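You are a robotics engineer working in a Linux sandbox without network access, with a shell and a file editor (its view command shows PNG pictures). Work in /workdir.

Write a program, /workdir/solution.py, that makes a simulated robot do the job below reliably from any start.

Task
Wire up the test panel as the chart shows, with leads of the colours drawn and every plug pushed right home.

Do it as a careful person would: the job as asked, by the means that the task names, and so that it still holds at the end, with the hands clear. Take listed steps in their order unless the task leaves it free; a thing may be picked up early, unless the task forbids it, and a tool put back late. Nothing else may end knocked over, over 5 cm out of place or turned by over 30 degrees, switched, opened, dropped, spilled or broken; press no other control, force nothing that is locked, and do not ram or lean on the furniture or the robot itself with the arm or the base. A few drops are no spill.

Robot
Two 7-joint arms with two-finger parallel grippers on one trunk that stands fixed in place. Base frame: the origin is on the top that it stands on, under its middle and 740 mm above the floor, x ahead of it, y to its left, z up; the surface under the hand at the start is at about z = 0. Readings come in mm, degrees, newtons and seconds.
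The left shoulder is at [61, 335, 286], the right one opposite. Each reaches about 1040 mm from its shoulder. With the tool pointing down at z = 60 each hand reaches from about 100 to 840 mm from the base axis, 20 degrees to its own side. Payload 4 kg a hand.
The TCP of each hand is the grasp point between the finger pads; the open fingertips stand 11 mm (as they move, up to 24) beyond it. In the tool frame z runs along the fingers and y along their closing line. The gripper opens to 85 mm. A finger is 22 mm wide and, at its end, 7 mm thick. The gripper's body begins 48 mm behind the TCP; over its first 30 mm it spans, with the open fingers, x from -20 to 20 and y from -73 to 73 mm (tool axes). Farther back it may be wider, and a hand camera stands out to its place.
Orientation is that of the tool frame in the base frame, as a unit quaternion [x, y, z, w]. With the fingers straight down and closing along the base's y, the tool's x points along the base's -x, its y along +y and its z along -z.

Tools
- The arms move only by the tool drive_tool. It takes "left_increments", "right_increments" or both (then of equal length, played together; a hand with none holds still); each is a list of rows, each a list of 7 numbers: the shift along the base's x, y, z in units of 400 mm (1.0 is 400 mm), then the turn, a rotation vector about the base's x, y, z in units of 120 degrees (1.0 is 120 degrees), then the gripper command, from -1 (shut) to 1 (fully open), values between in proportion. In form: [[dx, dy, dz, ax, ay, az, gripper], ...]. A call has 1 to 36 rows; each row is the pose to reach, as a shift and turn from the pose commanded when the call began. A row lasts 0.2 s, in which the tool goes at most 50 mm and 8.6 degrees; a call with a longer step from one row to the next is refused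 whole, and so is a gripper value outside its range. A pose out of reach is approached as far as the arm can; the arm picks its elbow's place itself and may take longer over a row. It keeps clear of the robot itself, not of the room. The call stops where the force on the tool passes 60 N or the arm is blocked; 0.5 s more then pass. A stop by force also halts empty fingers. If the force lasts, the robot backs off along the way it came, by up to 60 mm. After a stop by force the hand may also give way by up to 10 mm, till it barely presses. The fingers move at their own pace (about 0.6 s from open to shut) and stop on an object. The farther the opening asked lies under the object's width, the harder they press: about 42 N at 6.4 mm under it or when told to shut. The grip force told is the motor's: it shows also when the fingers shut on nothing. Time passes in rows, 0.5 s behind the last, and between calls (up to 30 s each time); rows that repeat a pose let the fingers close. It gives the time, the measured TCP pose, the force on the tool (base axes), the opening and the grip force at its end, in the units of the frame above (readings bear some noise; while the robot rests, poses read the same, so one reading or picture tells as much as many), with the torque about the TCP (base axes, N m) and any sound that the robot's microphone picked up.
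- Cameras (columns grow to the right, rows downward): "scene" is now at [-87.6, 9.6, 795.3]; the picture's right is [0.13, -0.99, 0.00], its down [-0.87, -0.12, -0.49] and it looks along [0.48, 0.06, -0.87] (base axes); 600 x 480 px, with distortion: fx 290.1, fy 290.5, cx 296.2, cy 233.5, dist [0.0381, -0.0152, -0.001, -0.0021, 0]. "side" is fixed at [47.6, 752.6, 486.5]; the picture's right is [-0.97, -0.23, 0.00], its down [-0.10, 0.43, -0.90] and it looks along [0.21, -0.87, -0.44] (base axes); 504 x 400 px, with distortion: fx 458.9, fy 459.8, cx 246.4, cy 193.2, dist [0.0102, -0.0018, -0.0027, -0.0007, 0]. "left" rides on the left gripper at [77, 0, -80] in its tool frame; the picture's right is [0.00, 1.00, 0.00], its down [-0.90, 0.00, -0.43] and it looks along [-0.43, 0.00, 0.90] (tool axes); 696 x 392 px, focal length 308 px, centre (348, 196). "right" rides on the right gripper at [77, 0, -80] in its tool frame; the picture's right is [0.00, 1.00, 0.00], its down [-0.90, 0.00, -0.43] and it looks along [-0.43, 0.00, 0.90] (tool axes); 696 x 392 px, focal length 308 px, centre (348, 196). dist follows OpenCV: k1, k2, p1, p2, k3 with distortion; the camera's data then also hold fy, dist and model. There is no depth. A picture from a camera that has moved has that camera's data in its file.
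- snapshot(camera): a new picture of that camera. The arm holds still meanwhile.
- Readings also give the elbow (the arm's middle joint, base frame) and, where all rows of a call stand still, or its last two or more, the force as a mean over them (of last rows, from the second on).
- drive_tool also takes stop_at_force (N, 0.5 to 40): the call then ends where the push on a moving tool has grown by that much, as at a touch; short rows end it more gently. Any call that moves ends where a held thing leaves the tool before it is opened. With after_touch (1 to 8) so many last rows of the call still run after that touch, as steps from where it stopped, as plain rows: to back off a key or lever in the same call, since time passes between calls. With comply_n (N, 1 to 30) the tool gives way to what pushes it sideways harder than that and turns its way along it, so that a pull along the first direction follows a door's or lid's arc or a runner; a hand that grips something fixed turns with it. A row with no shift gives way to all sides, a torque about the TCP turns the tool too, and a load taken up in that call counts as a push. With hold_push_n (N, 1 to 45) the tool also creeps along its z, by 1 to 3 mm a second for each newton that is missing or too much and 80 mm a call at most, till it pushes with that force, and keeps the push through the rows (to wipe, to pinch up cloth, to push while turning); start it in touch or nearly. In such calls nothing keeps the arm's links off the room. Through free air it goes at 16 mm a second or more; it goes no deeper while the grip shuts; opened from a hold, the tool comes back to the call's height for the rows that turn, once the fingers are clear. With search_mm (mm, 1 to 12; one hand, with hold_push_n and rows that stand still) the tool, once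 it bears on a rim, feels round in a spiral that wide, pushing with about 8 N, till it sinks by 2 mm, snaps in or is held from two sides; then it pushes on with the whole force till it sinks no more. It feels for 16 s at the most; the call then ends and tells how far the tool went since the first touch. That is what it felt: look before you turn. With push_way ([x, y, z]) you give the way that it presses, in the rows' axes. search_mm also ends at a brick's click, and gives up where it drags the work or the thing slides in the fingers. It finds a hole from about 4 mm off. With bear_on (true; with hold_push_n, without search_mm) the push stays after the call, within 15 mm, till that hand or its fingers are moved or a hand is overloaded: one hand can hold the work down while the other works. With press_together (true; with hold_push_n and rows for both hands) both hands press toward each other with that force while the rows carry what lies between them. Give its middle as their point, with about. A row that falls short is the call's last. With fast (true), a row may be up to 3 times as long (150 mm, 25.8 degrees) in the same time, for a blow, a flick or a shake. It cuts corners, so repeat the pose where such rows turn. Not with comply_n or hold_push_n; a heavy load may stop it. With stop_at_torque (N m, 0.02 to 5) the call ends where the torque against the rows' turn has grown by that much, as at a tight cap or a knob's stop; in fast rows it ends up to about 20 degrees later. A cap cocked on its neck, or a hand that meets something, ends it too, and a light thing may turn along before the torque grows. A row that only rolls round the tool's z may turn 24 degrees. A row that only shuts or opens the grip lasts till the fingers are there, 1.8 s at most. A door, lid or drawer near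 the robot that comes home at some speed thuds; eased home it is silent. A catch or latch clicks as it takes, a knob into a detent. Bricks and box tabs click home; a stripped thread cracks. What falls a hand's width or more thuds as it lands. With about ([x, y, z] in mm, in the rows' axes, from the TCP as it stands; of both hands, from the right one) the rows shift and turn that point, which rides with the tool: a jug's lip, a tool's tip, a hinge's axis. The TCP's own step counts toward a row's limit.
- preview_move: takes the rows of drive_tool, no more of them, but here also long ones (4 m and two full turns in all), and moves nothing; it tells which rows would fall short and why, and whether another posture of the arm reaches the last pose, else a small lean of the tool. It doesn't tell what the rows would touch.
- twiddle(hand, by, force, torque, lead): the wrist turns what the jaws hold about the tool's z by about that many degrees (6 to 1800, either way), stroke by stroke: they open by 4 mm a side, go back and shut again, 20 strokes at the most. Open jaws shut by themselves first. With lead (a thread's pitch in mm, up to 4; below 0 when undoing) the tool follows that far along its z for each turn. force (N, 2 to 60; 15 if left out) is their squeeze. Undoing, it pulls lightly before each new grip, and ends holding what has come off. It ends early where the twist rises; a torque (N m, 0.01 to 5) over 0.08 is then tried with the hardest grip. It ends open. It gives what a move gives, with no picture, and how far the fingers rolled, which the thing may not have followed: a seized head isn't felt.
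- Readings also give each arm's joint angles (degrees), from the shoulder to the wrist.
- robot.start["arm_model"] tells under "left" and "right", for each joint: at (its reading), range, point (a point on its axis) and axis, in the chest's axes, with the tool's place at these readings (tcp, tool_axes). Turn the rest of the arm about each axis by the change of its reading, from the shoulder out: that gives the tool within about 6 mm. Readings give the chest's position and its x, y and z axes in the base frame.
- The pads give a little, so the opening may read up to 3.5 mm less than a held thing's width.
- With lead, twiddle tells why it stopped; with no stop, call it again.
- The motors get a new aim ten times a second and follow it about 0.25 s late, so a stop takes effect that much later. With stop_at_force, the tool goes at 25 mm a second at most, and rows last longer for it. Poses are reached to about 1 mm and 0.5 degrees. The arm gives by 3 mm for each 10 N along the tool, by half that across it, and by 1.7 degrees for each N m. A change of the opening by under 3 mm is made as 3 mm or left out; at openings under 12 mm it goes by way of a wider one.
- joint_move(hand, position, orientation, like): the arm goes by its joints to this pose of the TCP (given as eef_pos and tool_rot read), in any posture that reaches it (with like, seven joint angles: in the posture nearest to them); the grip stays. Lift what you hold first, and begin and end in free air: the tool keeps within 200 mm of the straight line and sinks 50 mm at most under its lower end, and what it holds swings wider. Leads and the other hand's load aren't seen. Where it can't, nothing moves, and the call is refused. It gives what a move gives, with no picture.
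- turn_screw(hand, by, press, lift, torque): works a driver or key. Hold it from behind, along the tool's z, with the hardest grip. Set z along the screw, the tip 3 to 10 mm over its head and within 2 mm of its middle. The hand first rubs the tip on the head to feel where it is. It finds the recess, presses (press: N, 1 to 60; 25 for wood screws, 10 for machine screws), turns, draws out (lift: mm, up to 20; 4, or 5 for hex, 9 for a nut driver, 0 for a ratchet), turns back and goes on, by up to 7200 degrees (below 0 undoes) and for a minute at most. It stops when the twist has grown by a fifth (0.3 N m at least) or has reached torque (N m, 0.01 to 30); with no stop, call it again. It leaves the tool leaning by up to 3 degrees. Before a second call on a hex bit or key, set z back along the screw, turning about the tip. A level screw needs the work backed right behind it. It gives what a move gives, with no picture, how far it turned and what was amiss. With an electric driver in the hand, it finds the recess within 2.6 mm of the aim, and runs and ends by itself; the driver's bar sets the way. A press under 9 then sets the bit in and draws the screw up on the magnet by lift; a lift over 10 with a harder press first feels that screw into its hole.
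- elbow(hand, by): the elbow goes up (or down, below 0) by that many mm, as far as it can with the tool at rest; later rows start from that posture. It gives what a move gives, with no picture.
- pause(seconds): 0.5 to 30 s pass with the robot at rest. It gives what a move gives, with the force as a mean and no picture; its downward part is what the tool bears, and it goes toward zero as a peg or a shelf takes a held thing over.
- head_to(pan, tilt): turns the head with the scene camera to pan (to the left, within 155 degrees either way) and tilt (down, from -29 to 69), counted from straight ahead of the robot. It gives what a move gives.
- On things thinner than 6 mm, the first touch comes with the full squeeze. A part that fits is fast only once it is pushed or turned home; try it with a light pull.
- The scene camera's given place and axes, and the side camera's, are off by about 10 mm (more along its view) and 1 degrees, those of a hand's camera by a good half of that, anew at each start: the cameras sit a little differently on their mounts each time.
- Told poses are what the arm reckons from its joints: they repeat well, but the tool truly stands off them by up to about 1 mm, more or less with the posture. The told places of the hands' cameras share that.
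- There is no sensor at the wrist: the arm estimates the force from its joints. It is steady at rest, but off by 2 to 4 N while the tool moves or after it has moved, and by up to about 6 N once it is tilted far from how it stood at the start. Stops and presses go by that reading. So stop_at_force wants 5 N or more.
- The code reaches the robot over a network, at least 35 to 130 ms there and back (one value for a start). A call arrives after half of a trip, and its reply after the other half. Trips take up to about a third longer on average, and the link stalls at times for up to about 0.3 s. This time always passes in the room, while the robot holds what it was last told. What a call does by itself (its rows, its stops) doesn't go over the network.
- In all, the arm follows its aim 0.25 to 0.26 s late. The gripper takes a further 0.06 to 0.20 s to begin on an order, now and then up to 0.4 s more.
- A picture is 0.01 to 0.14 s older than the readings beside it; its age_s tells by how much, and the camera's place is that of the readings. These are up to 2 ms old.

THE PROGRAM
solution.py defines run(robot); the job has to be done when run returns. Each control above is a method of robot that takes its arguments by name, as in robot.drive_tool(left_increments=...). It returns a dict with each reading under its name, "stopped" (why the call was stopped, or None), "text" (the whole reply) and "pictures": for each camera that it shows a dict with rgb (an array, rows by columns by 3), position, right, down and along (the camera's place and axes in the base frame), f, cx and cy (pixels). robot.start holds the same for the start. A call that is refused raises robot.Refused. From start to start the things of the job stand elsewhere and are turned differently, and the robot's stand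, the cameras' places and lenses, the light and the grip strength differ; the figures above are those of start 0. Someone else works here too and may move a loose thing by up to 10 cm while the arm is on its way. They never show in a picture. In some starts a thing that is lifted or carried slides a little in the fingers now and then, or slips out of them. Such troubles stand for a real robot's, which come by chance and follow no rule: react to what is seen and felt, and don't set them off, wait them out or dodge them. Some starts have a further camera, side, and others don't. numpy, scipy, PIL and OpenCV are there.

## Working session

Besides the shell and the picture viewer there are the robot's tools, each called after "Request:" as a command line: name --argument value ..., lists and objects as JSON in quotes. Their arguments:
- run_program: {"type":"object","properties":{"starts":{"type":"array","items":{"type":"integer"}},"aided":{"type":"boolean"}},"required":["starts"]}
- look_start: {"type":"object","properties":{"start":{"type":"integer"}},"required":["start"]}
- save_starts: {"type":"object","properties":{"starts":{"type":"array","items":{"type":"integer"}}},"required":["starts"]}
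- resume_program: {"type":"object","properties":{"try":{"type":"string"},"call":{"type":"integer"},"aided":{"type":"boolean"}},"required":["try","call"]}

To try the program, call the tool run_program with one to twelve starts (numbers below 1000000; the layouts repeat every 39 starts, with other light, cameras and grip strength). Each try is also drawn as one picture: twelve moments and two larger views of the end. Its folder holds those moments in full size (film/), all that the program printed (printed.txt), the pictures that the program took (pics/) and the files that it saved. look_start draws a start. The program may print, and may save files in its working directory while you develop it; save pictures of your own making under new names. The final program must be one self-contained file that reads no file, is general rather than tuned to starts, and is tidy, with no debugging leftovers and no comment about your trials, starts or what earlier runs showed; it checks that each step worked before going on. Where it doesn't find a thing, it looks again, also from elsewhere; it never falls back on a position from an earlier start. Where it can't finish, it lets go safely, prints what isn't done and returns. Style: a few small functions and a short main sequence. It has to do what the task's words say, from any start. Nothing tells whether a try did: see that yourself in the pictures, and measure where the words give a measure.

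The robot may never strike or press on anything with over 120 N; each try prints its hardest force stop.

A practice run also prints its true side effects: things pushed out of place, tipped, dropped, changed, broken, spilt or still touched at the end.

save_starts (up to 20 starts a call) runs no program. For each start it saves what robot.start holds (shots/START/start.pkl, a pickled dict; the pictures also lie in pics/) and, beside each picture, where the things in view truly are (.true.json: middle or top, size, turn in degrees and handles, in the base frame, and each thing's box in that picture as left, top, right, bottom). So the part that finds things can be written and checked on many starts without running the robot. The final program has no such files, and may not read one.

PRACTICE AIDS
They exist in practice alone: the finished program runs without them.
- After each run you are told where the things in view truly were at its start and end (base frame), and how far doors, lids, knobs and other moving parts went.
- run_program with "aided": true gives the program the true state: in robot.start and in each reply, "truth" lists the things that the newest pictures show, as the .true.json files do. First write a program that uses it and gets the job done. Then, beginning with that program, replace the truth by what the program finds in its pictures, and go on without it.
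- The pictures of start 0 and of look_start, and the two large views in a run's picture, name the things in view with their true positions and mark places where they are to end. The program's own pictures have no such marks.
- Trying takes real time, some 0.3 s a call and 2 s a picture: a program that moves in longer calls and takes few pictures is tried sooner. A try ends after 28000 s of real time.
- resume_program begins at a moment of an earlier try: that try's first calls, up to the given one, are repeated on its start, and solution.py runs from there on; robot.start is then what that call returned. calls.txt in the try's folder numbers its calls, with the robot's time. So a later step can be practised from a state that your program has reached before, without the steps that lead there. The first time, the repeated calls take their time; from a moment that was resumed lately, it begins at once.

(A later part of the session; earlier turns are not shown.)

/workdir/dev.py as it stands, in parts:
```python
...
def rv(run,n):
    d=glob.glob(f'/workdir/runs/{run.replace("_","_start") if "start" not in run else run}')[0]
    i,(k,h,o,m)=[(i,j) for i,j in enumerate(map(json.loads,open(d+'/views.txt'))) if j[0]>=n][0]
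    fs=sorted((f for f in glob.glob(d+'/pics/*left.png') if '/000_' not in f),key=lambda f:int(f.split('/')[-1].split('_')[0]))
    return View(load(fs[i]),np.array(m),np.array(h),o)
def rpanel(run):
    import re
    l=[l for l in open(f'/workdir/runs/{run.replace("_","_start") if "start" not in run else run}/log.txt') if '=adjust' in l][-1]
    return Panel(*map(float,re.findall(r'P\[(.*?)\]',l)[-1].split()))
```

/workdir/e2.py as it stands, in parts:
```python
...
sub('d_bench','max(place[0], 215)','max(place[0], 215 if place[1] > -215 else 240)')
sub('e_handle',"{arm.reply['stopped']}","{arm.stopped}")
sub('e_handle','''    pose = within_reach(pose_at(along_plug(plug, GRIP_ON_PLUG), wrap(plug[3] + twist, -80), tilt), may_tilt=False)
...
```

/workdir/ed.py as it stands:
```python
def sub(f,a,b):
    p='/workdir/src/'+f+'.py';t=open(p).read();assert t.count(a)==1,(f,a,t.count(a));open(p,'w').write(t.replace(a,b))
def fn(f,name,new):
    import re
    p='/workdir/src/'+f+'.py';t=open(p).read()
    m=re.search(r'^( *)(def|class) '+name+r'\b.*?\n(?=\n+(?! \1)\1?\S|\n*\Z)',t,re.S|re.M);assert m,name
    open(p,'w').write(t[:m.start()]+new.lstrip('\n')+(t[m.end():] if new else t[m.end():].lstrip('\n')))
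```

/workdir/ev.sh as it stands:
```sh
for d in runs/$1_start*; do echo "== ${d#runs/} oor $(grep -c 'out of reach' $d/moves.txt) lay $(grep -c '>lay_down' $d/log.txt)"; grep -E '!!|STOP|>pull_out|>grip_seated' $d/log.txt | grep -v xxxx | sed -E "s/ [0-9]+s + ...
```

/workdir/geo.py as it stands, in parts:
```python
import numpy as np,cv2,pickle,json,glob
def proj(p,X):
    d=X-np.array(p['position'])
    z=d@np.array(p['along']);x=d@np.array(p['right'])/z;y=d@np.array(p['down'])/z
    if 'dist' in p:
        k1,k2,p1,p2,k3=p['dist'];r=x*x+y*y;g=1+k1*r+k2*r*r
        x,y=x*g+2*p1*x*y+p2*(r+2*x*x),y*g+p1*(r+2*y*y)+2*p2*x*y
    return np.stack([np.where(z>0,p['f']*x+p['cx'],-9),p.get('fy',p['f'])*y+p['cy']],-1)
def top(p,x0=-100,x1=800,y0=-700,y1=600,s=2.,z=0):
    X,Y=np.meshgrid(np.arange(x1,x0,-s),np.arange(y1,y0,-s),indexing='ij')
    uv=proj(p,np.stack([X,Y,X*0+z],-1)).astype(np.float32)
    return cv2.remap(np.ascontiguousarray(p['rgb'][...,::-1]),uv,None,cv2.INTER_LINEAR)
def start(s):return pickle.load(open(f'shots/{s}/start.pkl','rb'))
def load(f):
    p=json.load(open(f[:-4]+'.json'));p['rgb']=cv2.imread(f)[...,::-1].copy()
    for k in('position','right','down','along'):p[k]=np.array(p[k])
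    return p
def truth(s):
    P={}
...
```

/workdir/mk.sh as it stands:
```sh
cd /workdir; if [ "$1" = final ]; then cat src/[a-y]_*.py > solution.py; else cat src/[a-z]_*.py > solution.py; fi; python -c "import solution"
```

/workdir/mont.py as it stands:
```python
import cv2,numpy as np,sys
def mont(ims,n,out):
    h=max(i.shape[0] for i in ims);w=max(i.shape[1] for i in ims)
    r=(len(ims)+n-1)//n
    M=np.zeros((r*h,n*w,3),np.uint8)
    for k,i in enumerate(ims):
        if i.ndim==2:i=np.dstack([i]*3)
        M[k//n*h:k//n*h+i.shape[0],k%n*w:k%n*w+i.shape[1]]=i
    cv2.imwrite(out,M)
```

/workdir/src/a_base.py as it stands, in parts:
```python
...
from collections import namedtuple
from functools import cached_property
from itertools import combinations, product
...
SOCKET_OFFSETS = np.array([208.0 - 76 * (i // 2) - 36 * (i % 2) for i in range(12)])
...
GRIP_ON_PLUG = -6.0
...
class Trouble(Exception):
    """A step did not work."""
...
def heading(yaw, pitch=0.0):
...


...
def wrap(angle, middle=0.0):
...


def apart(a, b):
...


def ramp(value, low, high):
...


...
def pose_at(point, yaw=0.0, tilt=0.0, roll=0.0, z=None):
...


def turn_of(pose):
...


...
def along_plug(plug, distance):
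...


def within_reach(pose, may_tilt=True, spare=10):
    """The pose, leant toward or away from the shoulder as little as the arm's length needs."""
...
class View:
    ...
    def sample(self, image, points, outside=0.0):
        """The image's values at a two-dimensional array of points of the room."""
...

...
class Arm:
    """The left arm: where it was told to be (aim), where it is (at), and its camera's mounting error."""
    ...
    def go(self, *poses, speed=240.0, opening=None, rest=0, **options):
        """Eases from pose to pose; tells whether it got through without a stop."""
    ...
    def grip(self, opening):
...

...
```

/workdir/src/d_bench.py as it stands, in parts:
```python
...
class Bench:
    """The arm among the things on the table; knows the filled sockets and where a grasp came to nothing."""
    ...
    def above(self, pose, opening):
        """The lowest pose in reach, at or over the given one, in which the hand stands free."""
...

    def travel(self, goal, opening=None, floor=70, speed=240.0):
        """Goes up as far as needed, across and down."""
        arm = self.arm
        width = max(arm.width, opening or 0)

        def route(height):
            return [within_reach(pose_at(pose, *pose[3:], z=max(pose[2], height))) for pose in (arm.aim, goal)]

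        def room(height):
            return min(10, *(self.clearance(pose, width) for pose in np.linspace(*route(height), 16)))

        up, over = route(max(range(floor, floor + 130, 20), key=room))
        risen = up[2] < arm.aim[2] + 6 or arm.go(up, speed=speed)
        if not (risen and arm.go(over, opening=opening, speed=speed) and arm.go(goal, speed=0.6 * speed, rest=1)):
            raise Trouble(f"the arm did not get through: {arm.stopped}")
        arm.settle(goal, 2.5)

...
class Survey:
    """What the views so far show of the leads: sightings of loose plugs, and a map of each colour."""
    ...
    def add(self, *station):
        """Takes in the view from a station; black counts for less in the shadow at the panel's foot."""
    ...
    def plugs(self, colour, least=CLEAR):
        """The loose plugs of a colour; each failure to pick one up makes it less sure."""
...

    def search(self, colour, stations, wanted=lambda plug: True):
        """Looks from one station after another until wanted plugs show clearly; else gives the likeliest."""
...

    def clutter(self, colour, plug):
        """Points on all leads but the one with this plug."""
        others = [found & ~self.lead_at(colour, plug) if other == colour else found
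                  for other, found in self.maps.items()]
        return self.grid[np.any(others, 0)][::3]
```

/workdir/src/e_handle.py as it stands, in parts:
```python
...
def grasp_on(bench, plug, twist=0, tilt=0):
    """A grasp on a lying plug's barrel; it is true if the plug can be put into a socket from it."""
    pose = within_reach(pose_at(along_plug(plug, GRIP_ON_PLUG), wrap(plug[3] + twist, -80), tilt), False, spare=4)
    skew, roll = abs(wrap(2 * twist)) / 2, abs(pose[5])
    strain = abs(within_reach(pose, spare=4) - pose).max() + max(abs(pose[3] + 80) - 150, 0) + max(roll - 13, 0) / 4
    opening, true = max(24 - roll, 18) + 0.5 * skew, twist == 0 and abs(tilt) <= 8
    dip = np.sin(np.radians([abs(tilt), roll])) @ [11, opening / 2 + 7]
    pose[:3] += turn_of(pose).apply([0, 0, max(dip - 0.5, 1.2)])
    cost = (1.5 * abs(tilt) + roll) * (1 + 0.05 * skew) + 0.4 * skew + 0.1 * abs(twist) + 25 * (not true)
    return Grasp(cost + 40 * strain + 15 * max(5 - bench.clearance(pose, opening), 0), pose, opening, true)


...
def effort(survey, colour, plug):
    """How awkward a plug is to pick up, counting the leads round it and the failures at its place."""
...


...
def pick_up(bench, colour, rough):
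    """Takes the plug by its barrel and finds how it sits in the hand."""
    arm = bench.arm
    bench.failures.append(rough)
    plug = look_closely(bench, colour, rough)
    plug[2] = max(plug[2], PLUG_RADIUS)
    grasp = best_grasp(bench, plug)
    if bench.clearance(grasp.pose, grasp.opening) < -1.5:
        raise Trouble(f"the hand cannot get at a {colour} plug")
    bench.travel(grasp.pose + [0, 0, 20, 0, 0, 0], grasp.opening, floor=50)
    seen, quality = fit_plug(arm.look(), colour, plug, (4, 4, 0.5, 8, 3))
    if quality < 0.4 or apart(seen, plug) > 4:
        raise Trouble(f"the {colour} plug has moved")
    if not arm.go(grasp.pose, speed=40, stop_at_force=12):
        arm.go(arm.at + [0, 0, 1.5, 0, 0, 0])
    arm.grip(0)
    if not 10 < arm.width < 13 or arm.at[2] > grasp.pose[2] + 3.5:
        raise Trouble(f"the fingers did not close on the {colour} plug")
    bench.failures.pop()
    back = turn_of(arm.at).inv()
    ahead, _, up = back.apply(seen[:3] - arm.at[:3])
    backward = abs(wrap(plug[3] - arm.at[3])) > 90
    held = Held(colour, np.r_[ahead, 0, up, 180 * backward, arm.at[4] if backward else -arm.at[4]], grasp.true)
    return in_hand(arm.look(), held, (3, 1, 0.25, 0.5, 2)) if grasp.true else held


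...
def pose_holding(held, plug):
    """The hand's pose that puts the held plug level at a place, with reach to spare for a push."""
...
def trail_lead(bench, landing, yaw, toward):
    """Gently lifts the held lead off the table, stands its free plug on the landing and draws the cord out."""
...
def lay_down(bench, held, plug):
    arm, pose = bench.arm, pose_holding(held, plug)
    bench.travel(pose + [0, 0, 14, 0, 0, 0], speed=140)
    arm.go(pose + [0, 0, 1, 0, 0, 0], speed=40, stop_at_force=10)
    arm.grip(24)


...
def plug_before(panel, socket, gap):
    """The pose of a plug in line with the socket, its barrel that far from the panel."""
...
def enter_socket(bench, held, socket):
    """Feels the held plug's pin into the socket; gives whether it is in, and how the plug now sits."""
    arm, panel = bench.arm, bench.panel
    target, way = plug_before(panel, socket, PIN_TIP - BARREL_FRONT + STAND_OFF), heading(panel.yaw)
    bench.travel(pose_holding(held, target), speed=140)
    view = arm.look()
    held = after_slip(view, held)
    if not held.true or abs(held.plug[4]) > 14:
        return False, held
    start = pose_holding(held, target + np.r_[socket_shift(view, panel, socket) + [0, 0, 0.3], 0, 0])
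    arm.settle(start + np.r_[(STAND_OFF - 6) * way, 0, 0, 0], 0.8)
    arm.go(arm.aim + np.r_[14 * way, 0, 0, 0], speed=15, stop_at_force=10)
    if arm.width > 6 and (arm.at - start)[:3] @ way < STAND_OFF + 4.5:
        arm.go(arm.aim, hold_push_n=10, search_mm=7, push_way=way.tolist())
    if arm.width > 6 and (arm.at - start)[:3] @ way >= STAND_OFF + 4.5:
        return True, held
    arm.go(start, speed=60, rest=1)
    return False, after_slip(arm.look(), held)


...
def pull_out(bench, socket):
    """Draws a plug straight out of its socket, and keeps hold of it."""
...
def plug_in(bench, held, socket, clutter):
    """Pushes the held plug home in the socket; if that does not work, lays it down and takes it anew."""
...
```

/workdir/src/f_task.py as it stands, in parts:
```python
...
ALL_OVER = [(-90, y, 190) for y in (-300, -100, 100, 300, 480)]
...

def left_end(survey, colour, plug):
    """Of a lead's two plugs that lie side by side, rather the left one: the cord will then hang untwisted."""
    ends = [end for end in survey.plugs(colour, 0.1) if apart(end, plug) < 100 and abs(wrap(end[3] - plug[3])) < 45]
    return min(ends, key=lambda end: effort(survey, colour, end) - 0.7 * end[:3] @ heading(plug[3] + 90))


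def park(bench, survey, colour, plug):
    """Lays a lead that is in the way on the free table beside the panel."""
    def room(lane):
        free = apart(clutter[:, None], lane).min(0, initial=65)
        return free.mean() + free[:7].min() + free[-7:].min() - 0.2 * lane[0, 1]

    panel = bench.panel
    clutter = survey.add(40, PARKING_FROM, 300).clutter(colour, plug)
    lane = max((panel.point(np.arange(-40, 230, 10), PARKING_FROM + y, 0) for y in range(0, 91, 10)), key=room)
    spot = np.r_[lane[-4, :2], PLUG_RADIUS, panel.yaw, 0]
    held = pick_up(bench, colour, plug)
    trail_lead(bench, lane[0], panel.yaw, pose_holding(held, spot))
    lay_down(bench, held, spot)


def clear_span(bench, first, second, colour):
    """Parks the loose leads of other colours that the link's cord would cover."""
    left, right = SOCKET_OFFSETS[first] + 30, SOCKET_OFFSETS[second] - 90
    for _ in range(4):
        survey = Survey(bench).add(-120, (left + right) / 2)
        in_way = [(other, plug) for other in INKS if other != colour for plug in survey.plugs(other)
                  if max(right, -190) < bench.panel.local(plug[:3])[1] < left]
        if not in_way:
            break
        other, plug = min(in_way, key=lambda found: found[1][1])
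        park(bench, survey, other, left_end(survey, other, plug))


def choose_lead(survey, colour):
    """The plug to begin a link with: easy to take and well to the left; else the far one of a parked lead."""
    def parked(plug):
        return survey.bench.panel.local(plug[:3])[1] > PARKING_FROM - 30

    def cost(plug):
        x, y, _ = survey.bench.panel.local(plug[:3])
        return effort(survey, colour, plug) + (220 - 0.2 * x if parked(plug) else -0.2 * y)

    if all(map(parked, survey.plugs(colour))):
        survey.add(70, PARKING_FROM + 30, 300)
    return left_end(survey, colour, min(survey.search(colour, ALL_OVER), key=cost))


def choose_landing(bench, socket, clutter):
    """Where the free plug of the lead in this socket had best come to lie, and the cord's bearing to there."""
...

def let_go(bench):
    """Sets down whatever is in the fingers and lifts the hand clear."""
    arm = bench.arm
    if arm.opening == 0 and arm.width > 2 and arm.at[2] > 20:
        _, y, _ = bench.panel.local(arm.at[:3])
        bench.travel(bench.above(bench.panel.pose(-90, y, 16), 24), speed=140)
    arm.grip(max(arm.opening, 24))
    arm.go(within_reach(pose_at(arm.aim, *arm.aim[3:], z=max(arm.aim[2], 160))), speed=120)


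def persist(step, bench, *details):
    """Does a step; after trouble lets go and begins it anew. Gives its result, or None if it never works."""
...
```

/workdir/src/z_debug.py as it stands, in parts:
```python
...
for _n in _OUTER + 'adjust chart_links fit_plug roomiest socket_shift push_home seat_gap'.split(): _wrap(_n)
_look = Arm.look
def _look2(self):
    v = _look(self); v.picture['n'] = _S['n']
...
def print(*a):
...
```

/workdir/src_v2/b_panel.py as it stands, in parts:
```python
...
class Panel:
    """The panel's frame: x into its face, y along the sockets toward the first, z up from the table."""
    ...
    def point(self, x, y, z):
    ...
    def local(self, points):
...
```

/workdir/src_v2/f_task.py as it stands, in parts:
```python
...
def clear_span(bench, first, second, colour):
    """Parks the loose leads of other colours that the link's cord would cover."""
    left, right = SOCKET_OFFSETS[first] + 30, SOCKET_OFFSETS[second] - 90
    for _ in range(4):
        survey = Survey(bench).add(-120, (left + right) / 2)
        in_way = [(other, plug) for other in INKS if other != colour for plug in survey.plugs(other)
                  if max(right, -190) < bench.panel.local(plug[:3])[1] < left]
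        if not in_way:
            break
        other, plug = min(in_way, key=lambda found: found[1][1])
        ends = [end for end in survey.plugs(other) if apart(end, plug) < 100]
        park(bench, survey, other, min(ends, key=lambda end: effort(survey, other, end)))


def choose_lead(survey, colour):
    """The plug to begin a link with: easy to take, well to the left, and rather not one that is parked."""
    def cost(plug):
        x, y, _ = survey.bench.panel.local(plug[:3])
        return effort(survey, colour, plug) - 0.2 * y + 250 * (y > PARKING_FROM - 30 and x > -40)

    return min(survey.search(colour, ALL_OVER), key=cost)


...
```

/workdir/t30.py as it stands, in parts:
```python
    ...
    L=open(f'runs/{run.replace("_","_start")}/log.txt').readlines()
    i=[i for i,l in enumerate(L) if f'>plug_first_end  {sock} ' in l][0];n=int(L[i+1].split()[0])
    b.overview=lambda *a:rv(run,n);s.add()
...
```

```bash
cd /workdir && rm -rf src_v3; cp -r src src_v3 && python - <<'EOF'
from ed import *
sub('d_bench','''        """Goes up as far as needed, across and down."""
        arm = self.arm
        width = max(arm.width, opening or 0)

        def route(height):
            return [within_reach(pose_at(pose, *pose[3:], z=max(pose[2], height))) for pose in (arm.aim, goal)]
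''','''        """Goes up as far as needed, across and down; with a plug in hand, it backs off where a cord holds it."""
        arm, start = self.arm, self.arm.aim
        width, guard = max(arm.width, opening or 0), {"stop_at_force": 12} if arm.opening == 0 else {}

        def route(height):
            return [within_reach(pose_at(pose, *pose[3:], z=max(pose[2], height))) for pose in (start, goal)]
''')
sub('d_bench','''        risen = up[2] < arm.aim[2] + 6 or arm.go(up, speed=speed)
        if not (risen and arm.go(over, opening=opening, speed=speed) and arm.go(goal, speed=0.6 * speed, rest=1)):
            raise Trouble(f"the arm did not get through: {arm.stopped}")
''','''        risen = up[2] < start[2] + 6 or arm.go(up, **guard)
        if not (risen and arm.go(over, opening=opening, **guard) and arm.go(goal, speed=140, rest=1, **guard)):
            trouble = Trouble(f"the arm did not get through: {arm.stopped}")
            arm.go(arm.at + np.r_[np.clip((start - arm.at)[:2] / 2, -20, 20), 0, 0, 0, 0], stop_at_force=12)
            raise trouble
''')
sub('d_bench','def travel(self, goal, opening=None, floor=70, speed=240.0):','def travel(self, goal, opening=None, floor=70):')
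sub('e_handle','bench.travel(pose + [0, 0, 14, 0, 0, 0], speed=140)','bench.travel(pose + [0, 0, 14, 0, 0, 0])')
sub('e_handle','bench.travel(pose_holding(held, target), speed=140)','bench.travel(pose_holding(held, target))')
sub('e_handle','''    pose = within_reach(pose_at(along_plug(plug, GRIP_ON_PLUG), wrap(plug[3] + twist, -80), tilt), False, spare=4)
''','''    place = along_plug(plug, GRIP_ON_PLUG - 3 * ramp(-tilt, 0, 8))
    pose = within_reach(pose_at(place, wrap(plug[3] + twist, -80), tilt), may_tilt=False, spare=4)
''')
sub('e_handle','bench.travel(grasp.pose + [0, 0, 20, 0, 0, 0], grasp.opening, floor=50)','bench.travel(grasp.pose + np.r_[turn_of(grasp.pose).apply([0, 0, 20]), 0, 0, 0], grasp.opening, floor=50)')
sub('d_bench','''    def clutter(self''','''    def is_right_end(self, colour, plug):
        """Whether the other half of the plug's lead lies on its left, seen toward the panel."""
        lead = Panel(*plug[:2], wrap(2 * plug[3]) / 2).local(self.grid[self.maps[colour] > 0])
        left, right = (np.sum(apart(lead, [-55, side]) < 30) for side in (55, -55))
        return left > right + 15

    def clutter(self''')
fn('f_task','left_end','')
sub('f_task','''        park(bench, survey, other, left_end(survey, other, plug))
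''','''        ends = [end for end in survey.plugs(other) if apart(end, plug) < 100]
        park(bench, survey, other, min(ends, key=lambda end: effort(survey, other, end) - 0.2 * end[1]))
''')
sub('f_task','return left_end(survey, colour, min(survey.search(colour, ALL_OVER), key=cost))','return min(survey.search(colour, ALL_OVER), key=cost)')
fn('f_task','plug_first_end','''
def plug_first_end(bench, left, right, colour):
    """Plugs in one end of a lead, anew if it is in already, so that its other plug lies on free table.

    A lead's right end goes into the right socket, or the cord would twist into loops. Gives the filled
    socket, the other one, the free plug's likely place, and where plugs of its colour lay before.
    """
    survey = Survey(bench).add(-120, SOCKET_OFFSETS[left] - 90)
    anew = left in bench.seated or right in bench.seated
    plug = None if anew else choose_lead(survey, colour)
    from_right = right in bench.seated if anew else survey.is_right_end(colour, plug)
    first, second = (right, left) if from_right else (left, right)
    seat = plug_before(bench.panel, first, 30)
    clutter = survey.clutter(colour, seat if anew else plug)
    landing, outward = choose_landing(bench, first, clutter)
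    held = pull_out(bench, first) if anew else pick_up(bench, colour, plug)
    trail_lead(bench, landing + 50 * heading(outward), min(outward + 180, 50), pose_holding(held, seat))
    plug_in(bench, held, first, clutter)
    return first, second, landing, survey.plugs(colour, 0)
''')
fn('f_task','wire','''
def wire(bench, left, right, colour):
    """Does what is still missing of a link; a lead whose free plug is not to be had is laid out anew."""
    if left not in bench.seated and right not in bench.seated:
        persist(clear_span, bench, left, right, colour)
    for _ in range(3):
        if left in bench.seated and right in bench.seated:
            break
        if half_done := persist(plug_first_end, bench, left, right, colour):
            persist(plug_second_end, bench, *half_done)
''')
fn('f_task','let_go','''
def let_go(bench):
    """Sets down whatever is in the fingers and lifts the hand clear."""
    arm = bench.arm
    if arm.opening == 0 and arm.width > 2 and arm.at[2] > 20:
        x, y, _ = bench.panel.local(arm.at[:3])
        with suppress(Trouble):
            bench.travel(bench.above(bench.panel.pose(np.clip(x, -90, -55), y, 16, arm.at[3] * (x < -55)), 24))
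    arm.grip(max(arm.opening, 24))
    arm.go(within_reach(pose_at(arm.aim, *arm.aim[3:], z=max(arm.aim[2], 160))), speed=120)
''')
sub('f_task',', y, 16, arm.at[3] * (x < -55)), 24))',', y, 16), 24))')
sub('a_base','from functools','from contextlib import suppress\nfrom functools')
EOF
cat > t31.py <<'EOF'
exec(open('dev.py').read())
import re
from multiprocessing import Pool
def one(d):
    run=d[5:];P=rpanel(run);L=open(d+'/log.txt').readlines();out=[]
    for i,l in enumerate(L):
        m=re.search(r'>plug_first_end  (\d+) (?:\d+ )?(\w+)',l)
        if not m:continue
        b=Bench(None,P);s=Survey(b);c=m[2];j=i+1
        while ' survey ' in L[j] or L[j].strip().endswith('survey'):
            n=int(L[j].split()[0]);b.overview=lambda *a:rv(run,n);s.add();j+=1
        p=np.array(re.search(r'\[(.*?)\]',[l for l in L[i:] if '>pick_up' in l][0])[1].split(),float)
        lead=Panel(*p[:2],wrap(2*p[3])/2).local(s.grid[s.maps[c]>0])
        out.append('%s%s:%d/%d'%(c[:3],m[1],*(np.sum(apart(lead,[-55,side])<30) for side in (55,-55))))
    return run+' '+' '.join(out)
with Pool(2) as pool:print('\n'.join(pool.map(one,sorted(glob.glob(f'runs/{sys.argv[1]}_start*')))))
EOF
sh mk.sh; python t31.py 018
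```

```text
018_start100 red0:0/52 red1:0/65 bla3:0/72 yel5:0/111 blu7:0/0 yel9:0/0
018_start101 red0:0/66 red1:0/80 bla3:0/108 yel5:0/101 blu7:0/0 yel9:5/0
018_start102 red0:49/0 red1:0/78 bla3:0/74 yel5:47/0 blu7:0/0 yel9:0/0
018_start103 red0:0/65 red1:0/68 bla3:0/68 yel5:0/97 blu7:1/0 yel9:0/0
018_start107 red0:0/71 red1:0/77 bla3:0/66 yel5:86/0 blu7:0/0 yel9:0/0
018_start108 red0:0/55 red1:0/96 bla3:102/0 yel5:80/0 blu7:12/0 yel9:6/0
018_start80 red0:0/52 red1:0/76 bla3:82/0 yel5:0/90 blu7:26/0 yel9:0/0
018_start86 red0:0/69 red1:0/89 bla3:65/0 yel5:0/81 yel5:80/0 blu7:0/0 yel9:4/0
018_start91 red0:0/77 red1:0/23 bla3:0/117 yel5:69/0 yel5:0/60 blu7:0/0 yel9:0/0
018_start93 red0:0/81 red1:0/60 bla3:0/61 yel5:0/101 blu7:0/0 yel9:0/0
```

```bash
cd /workdir && python - <<'EOF'
from ed import *
sub('d_bench','left > right + 15','left > right + 30')
sub('z_debug','_look = Arm.look\n','''_RIGHT = 1
if _RIGHT:
    _cl = choose_lead
    def choose_lead(survey, colour):
        p = _cl(survey, colour)
        return min((e for e in survey.plugs(colour) + [p] if apart(e, p) < 100), key=lambda e: e[1] + effort(survey, colour, e))
_look = Arm.look
''')
EOF
sh mk.sh
```

```text
(no output)
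```

Request:
run_program --starts '[108,86,102,103]'

```text
start 108: the program ran to its end; ended at 939 s after 540 calls; force stops 0; side effects: none; picture: runs/019_start108/film.png
truly, at the start (base frame, mm): red patch lead middle [162.0, 224.0, 3.0]; red banana plug middle [224.0, 305.0, 6.0], turned -54.0 degrees; red banana plug middle [258.0, 258.0, 6.0], turned -54.0 degrees; red patch lead middle [81.0, -127.0, 4.0]; red banana plug middle [178.0, -80.0, 6.0], turned -79.0 degrees; red banana plug middle [176.0, -135.0, 6.0], turned -74.0 degrees; yellow patch lead middle [198.0, -347.0, 3.0]; yellow banana plug middle [299.0, -328.0, 6.0], turned -96.0 degrees; yellow banana plug middle [294.0, -386.0, 6.0], turned -96.0 degrees; yellow patch lead middle [141.0, -9.0, 3.0]; yellow banana plug middle [236.0, 30.0, 6.0], turned -84.0 degrees; yellow banana plug middle [242.0, -27.0, 6.0], turned -84.0 degrees; blue patch lead middle [51.0, 116.0, 3.0]; blue banana plug middle [151.0, 138.0, 6.0], turned -94.0 degrees; blue banana plug middle [147.0, 80.0, 6.0], turned -94.0 degrees; black patch lead middle [110.0, -195.0, 4.0]
truly, at the end (base frame, mm): red patch lead middle [192.0, 148.0, 22.0]; red banana plug middle [263.0, 158.0, 42.0], turned -90.0 degrees; red banana plug middle [263.0, 82.0, 42.0], turned -91.0 degrees; red patch lead middle [189.0, 77.0, 27.0]; red banana plug middle [263.0, 122.0, 42.0], turned -95.0 degrees; red banana plug middle [263.0, 6.0, 42.0], turned -90.0 degrees; yellow patch lead middle [171.0, -91.0, 20.0]; yellow banana plug middle [263.0, -30.0, 42.0], turned -90.0 degrees; yellow banana plug middle [263.0, -146.0, 42.0], turned -90.0 degrees; yellow patch lead middle [168.0, -216.0,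 25.0]; yellow banana plug middle [263.0, -182.0, 42.0], turned 91.0 degrees; yellow banana plug middle [263.0, -258.0, 42.0], turned -89.0 degrees; blue patch lead middle [205.0, -172.0, 29.0]; blue banana plug middle [263.0, -222.0, 42.0], turned 90.0 degrees; blue banana plug middle [263.0, -106.0, 42.0], turned -90.0 degrees; black patch lead middle [193.0, 1.0, 24.0]
end 540 939.3 73

start 86: the program ran to its end; ended at 920 s after 528 calls; force stops 0; side effects: none; picture: runs/019_start86/film.png
truly, at the start (base frame, mm): red patch lead middle [371.0, 344.0, 3.0]; red banana plug middle [468.0, 311.0, 6.0], turned -125.0 degrees; red banana plug middle [435.0, 264.0, 6.0], turned -125.0 degrees; red patch lead middle [216.0, -128.0, 3.0]; red banana plug middle [305.0, -77.0, 6.0], turned -77.0 degrees; red banana plug middle [318.0, -133.0, 6.0], turned -77.0 degrees; yellow patch lead middle [301.0, -328.0, 3.0]; yellow banana plug middle [402.0, -348.0, 6.0], turned -118.0 degrees; yellow banana plug middle [375.0, -400.0, 6.0], turned -118.0 degrees; yellow patch lead middle [250.0, 6.0, 3.0]; yellow banana plug middle [350.0, 30.0, 6.0], turned -93.0 degrees; yellow banana plug middle [347.0, -28.0, 6.0], turned -93.0 degrees; blue patch lead middle [268.0, 132.0, 3.0]; blue banana plug middle [364.0, 169.0, 6.0], turned -85.0 degrees; blue banana plug middle [369.0, 111.0, 6.0], turned -85.0 degrees; black patch lead middle [293.0, -170.0, 3.0]
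truly, at the end (base frame, mm): red patch lead middle [342.0, 97.0, 22.0]; red banana plug middle [413.0, 158.0, 42.0], turned -90.0 degrees; red banana plug middle [413.0, 82.0, 42.0], turned -90.0 degrees; red patch lead middle [333.0, 52.0, 18.0]; red banana plug middle [413.0, 122.0, 42.0], turned 90.0 degrees; red banana plug middle [413.0, 6.0, 42.0], turned -90.0 degrees; yellow patch lead middle [349.0, -76.0, 31.0]; yellow banana plug middle [413.0, -30.0, 42.0], turned -90.0 degrees; yellow banana plug middle [413.0, -146.0, 42.0], turned -90.0 degrees; yellow patch lead middle [319.0, -212.0, 28.0]; yellow banana plug middle [413.0, -182.0, 42.0], turned 91.0 degrees; yellow banana plug middle [413.0, -258.0, 42.0], turned -90.0 degrees; blue patch lead middle [324.0, -170.0, 30.0]; blue banana plug middle [413.0, -222.0, 42.0], turned 90.0 degrees; blue banana plug middle [413.0, -106.0, 42.0], turned -90.0 degrees; black patch lead middle [338.0, -13.0, 26.0]
end 528 920.3 52

start 102: the program ran to its end; ended at 886 s after 506 calls; force stops 0; side effects: none; picture: runs/019_start102/film.png
truly, at the start (base frame, mm): red patch lead middle [284.0, 326.0, 3.0]; red banana plug middle [385.0, 346.0, 6.0], turned -95.0 degrees; red banana plug middle [380.0, 288.0, 6.0], turned -95.0 degrees; red patch lead middle [137.0, -35.0, 3.0]; red banana plug middle [239.0, -17.0, 6.0], turned -96.0 degrees; red banana plug middle [232.0, -75.0, 6.0], turned -96.0 degrees; yellow patch lead middle [300.0, -267.0, 3.0]; yellow banana plug middle [396.0, -302.0, 6.0], turned -127.0 degrees; yellow banana plug middle [362.0, -349.0, 6.0], turned -127.0 degrees; yellow patch lead middle [170.0, 75.0, 3.0]; yellow banana plug middle [273.0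, 87.0, 6.0], turned -101.0 degrees; yellow banana plug middle [262.0, 30.0, 6.0], turned -101.0 degrees; blue patch lead middle [169.0, 154.0, 3.0]; blue banana plug middle [263.0, 196.0, 6.0], turned -81.0 degrees; blue banana plug middle [272.0, 138.0, 6.0], turned -82.0 degrees; black patch lead middle [86.0, -146.0, 3.0]
truly, at the end (base frame, mm): red patch lead middle [264.0, 213.0, 20.0]; red banana plug middle [313.0, 208.0, 42.0], turned -90.0 degrees; red banana plug middle [313.0, 132.0, 42.0], turned -90.0 degrees; red patch lead middle [237.0, 107.0, 23.0]; red banana plug middle [313.0, 172.0, 42.0], turned -91.0 degrees; red banana plug middle [313.0, 56.0, 42.0], turned -90.0 degrees; yellow patch lead middle [246.0, -22.0, 32.0]; yellow banana plug middle [313.0, 20.0, 42.0], turned -90.0 degrees; yellow banana plug middle [313.0, -96.0, 42.0], turned -90.0 degrees; yellow patch lead middle [219.0, -162.0, 29.0]; yellow banana plug middle [313.0, -132.0, 42.0], turned 90.0 degrees; yellow banana plug middle [313.0, -208.0, 42.0], turned -88.0 degrees; blue patch lead middle [220.0, -110.0, 27.0]; blue banana plug middle [313.0, -56.0, 42.0], turned 91.0 degrees; blue banana plug middle [313.0, -172.0, 42.0], turned -86.0 degrees; black patch lead middle [245.0, 49.0, 28.0]
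end 506 885.6 61

start 103: the program ran to its end; ended at 865 s after 506 calls; force stops 0; side effects: none; picture: runs/019_start103/film.png
truly, at the start (base frame, mm): red patch lead middle [237.0, 370.0, 3.0]; red banana plug middle [340.0, 370.0, 6.0], turned -107.0 degrees; red banana plug middle [323.0, 314.0, 6.0], turned -107.0 degrees; red patch lead middle [228.0, 42.0, 3.0]; red banana plug middle [330.0, 33.0, 6.0], turned -111.0 degrees; red banana plug middle [309.0, -21.0, 6.0], turned -111.0 degrees; yellow patch lead middle [216.0, -232.0, 3.0]; yellow banana plug middle [317.0, -210.0, 6.0], turned -94.0 degrees; yellow banana plug middle [312.0, -268.0, 6.0], turned -94.0 degrees; yellow patch lead middle [249.0, 157.0, 3.0]; yellow banana plug middle [351.0, 150.0, 6.0], turned -111.0 degrees; yellow banana plug middle [331.0, 95.0, 6.0], turned -111.0 degrees; blue patch lead middle [288.0, 250.0, 3.0]; blue banana plug middle [389.0, 267.0, 6.0], turned -97.0 degrees; blue banana plug middle [382.0, 209.0, 6.0], turned -97.0 degrees; black patch lead middle [205.0, -83.0, 3.0]
truly, at the end (base frame, mm): red patch lead middle [370.0, 264.0, 20.0]; red banana plug middle [413.0, 258.0, 42.0], turned -90.0 degrees; red banana plug middle [413.0, 182.0, 42.0], turned -90.0 degrees; red patch lead middle [361.0, 152.0, 19.0]; red banana plug middle [413.0, 222.0, 42.0], turned 90.0 degrees; red banana plug middle [413.0, 106.0, 42.0], turned -90.0 degrees; yellow patch lead middle [326.0, 8.0, 19.0]; yellow banana plug middle [413.0, 70.0, 42.0], turned 90.0 degrees; yellow banana plug middle [413.0, -46.0, 42.0], turned -90.0 degrees; yellow patch lead middle [319.0, -112.0, 29.0]; yellow banana plug middle [413.0, -82.0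, 42.0], turned 90.0 degrees; yellow banana plug middle [413.0, -158.0, 42.0], turned -89.0 degrees; blue patch lead middle [321.0, -60.0, 21.0]; blue banana plug middle [413.0, -6.0, 42.0], turned -90.0 degrees; blue banana plug middle [413.0, -122.0, 42.0], turned -90.0 degrees; black patch lead middle [342.0, 104.0, 32.0]
end 506 865.4 60
```

```bash
cd /workdir && sh ev.sh 019 4; cat > t32.py <<'EOF'
exec(open('dev.py').read())
import re
ims=[]
for d in sorted(glob.glob(f'runs/{sys.argv[1]}_start*')):
    run=d[5:];P=rpanel(run)
    n=[int(l.split()[0]) for l in open(d+'/log.txt') if ' survey' in l and not l.split('survey')[0].endswith('  ')][-1]
    v=rv(run,n)
    g=P.point(np.arange(20,-220,-.9)[:,None],np.arange(300,-270,-.9),20)
    im=np.ascontiguousarray(v.sample(v.rgb,g)[...,::-1].astype(np.uint8));cv2.putText(im,run,(3,14),0,.5,(0,255,255));ims.append(im)
mont(ims,2,'v/m.png')
EOF
rm -f v/m.png; python t32.py 019
```

```text
== 019_start102 oor 0 lay 2
289 STOP :  changed by as much as w [-1.9 1.8 0.1]
290 STOP : it sank and bears again, or is held from two  [-1.7 1.6 0.6]
== 019_start103 oor 0 lay 2
== 019_start108 oor 0 lay 4
== 019_start86 oor 0 lay 2
300 STOP : the held thing left the tool; the commanded p [0.1 0.7 1.4]
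306 >grip_seated  8 4.78
478 STOP : it sank and bears again, or is held from two  [-0.5 0.9 -0.1]
```

View /workdir/v/m.png

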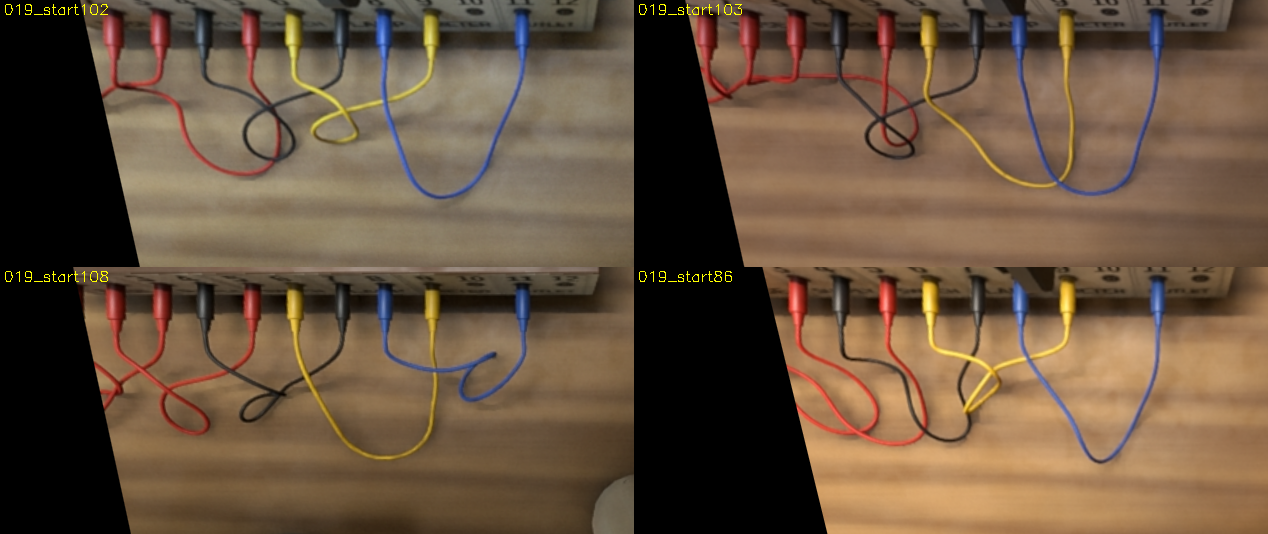

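```bash
cd /workdir && awk '$1>=294 && $1<=302' runs/019_start86/moves.txt | cut -c1-90; grep "=pick_up" runs/019_start86/log.txt | sed -n 9p; grep -B3 ">lay_down" runs/019_start108/log.txt | grep -v "fit_plug\|roomiest" | cut -c1-110 | tail -6; python - <<'EOF'
import re
from ed import *
old=open('src_v3/f_task.py').read()
def get(n):return re.search(r'^def '+n+r'\(.*?\n(?=\n\n\S)',old,re.S|re.M)[0]
for n in ('plug_first_end','wire','choose_lead','clear_span'):fn('f_task',n,get(n))
fn('d_bench','is_right_end','')
sub('f_task','def park(bench','''def left_end(survey, colour, plug):
    """Of a lead's two plugs that lie side by side, rather the left one: the cord will then hang untwisted."""
    x, y, _ = survey.bench.panel.local(plug[:3])
    ends = [end for end in survey.add(x - 40, y + 30, 190).plugs(colour, 0.1)
            if apart(end, plug) < 100 and abs(wrap(2 * (end[3] - plug[3]))) < 90]
    return min(ends, key=lambda end: effort(survey, colour, end) - 1.2 * end[1])


def park(bench''')
sub('z_debug','_RIGHT = 1','_RIGHT = 0')
EOF
sh mk.sh; grep -n "def lead_at" -A16 src/d_bench.py
```

```text
294 567s [394.6 -146.2 47.4 -1.1 6.7 -0.0] F [-3.9 3.0 0.9] w 11.20 q 28 70 -72 79 -108 -7
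295 568s [397.7 -146.3 47.1 -1.1 6.5 -0.0] F [-5.1 3.2 1.4] w 11.20 q 27 70 -72 78 -108 -7
296 569s [399.8 -146.2 47.0 -1.2 6.4 0.1] F [-7.8 5.0 1.9] w 11.20 q 27 70 -72 78 -108 -78
297 570s [400.5 -146.6 46.2 -1.3 6.1 0.1] F [-11.2 4.5 2.3] w 11.20 q 27 70 -72 77 -108 -7
298 571s [401.2 -146.4 46.2 -1.4 5.7 0.1] F [-14.0 4.6 2.2] w 10.90 q 27 70 -72 77 -108 -7
299 572s [401.9 -146.0 46.4 -1.4 5.5 0.3] F [-17.9 7.2 2.8] w 10.90 q 27 70 -72 76 -108 -7
300 573s [413.1 -148.0 52.3 -1.3 6.4 -0.0] F [0.1 0.7 1.4] w 0.00 q 27 70 -72 76 -108 -79 
301 574s [413.1 -148.3 52.3 -1.4 6.4 -0.2] F [-1.5 1.6 0.8] w 0.00 q 27 70 -72 75 -108 -79
302 575s [412.9 -148.9 52.4 -1.4 6.3 -0.0] F [-2.3 -1.4 1.3] w 23.70 q 27 70 -72 75 -108 -
286 533s  =pick_up -> (yellow [6.3 0.1 -6.0 0.9 -7.2] True)
--
316 593s  =pick_up -> (yellow [5.4 0.0 -1.0 0.0 0.2] False)
316 593s  >lay_down  (yellow [5.4 0.0 -1.0 0.0 0.2] False) [201.2 -86.2 5.6 0.1 0.0]
--
398 738s  =pick_up -> (blue [5.1 0.0 -1.2 0.0 0.1] False)
398 738s  >lay_down  (blue [5.1 0.0 -1.2 0.0 0.1] False) [201.3 -214.2 5.6 0.1 0.0]
119:    def lead_at(self, colour, place):
120-        """Where on the map the lead lies that passes nearest to a place."""
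121-        _, pieces = cv2.connectedComponents(cv2.dilate(self.maps[colour], square(7)))
122-        nearest = np.where(pieces > 0, apart(self.grid, place), np.inf).argmin()
123-        return (pieces > 0) & (pieces == pieces.flat[nearest])
124-
125-    def clutter(self, colour, plug):
126-        """Points on all leads but the one with this plug."""
127-        others = [found & ~self.lead_at(colour, plug) if other == colour else found
128-                  for other, found in self.maps.items()]
129-        return self.grid[np.any(others, 0)][::3]
130-
131-
```

```bash
cd /workdir && python - <<'EOF'
from ed import *
sub('e_handle','    if not held.true or abs(held.plug[4]) > 14:\n','    _, _, up, _, pitch = held.plug\n    if not held.true or up < -5.2 or abs(pitch) > 14:\n')
EOF
sh mk.sh
```

```text
(no output)
```

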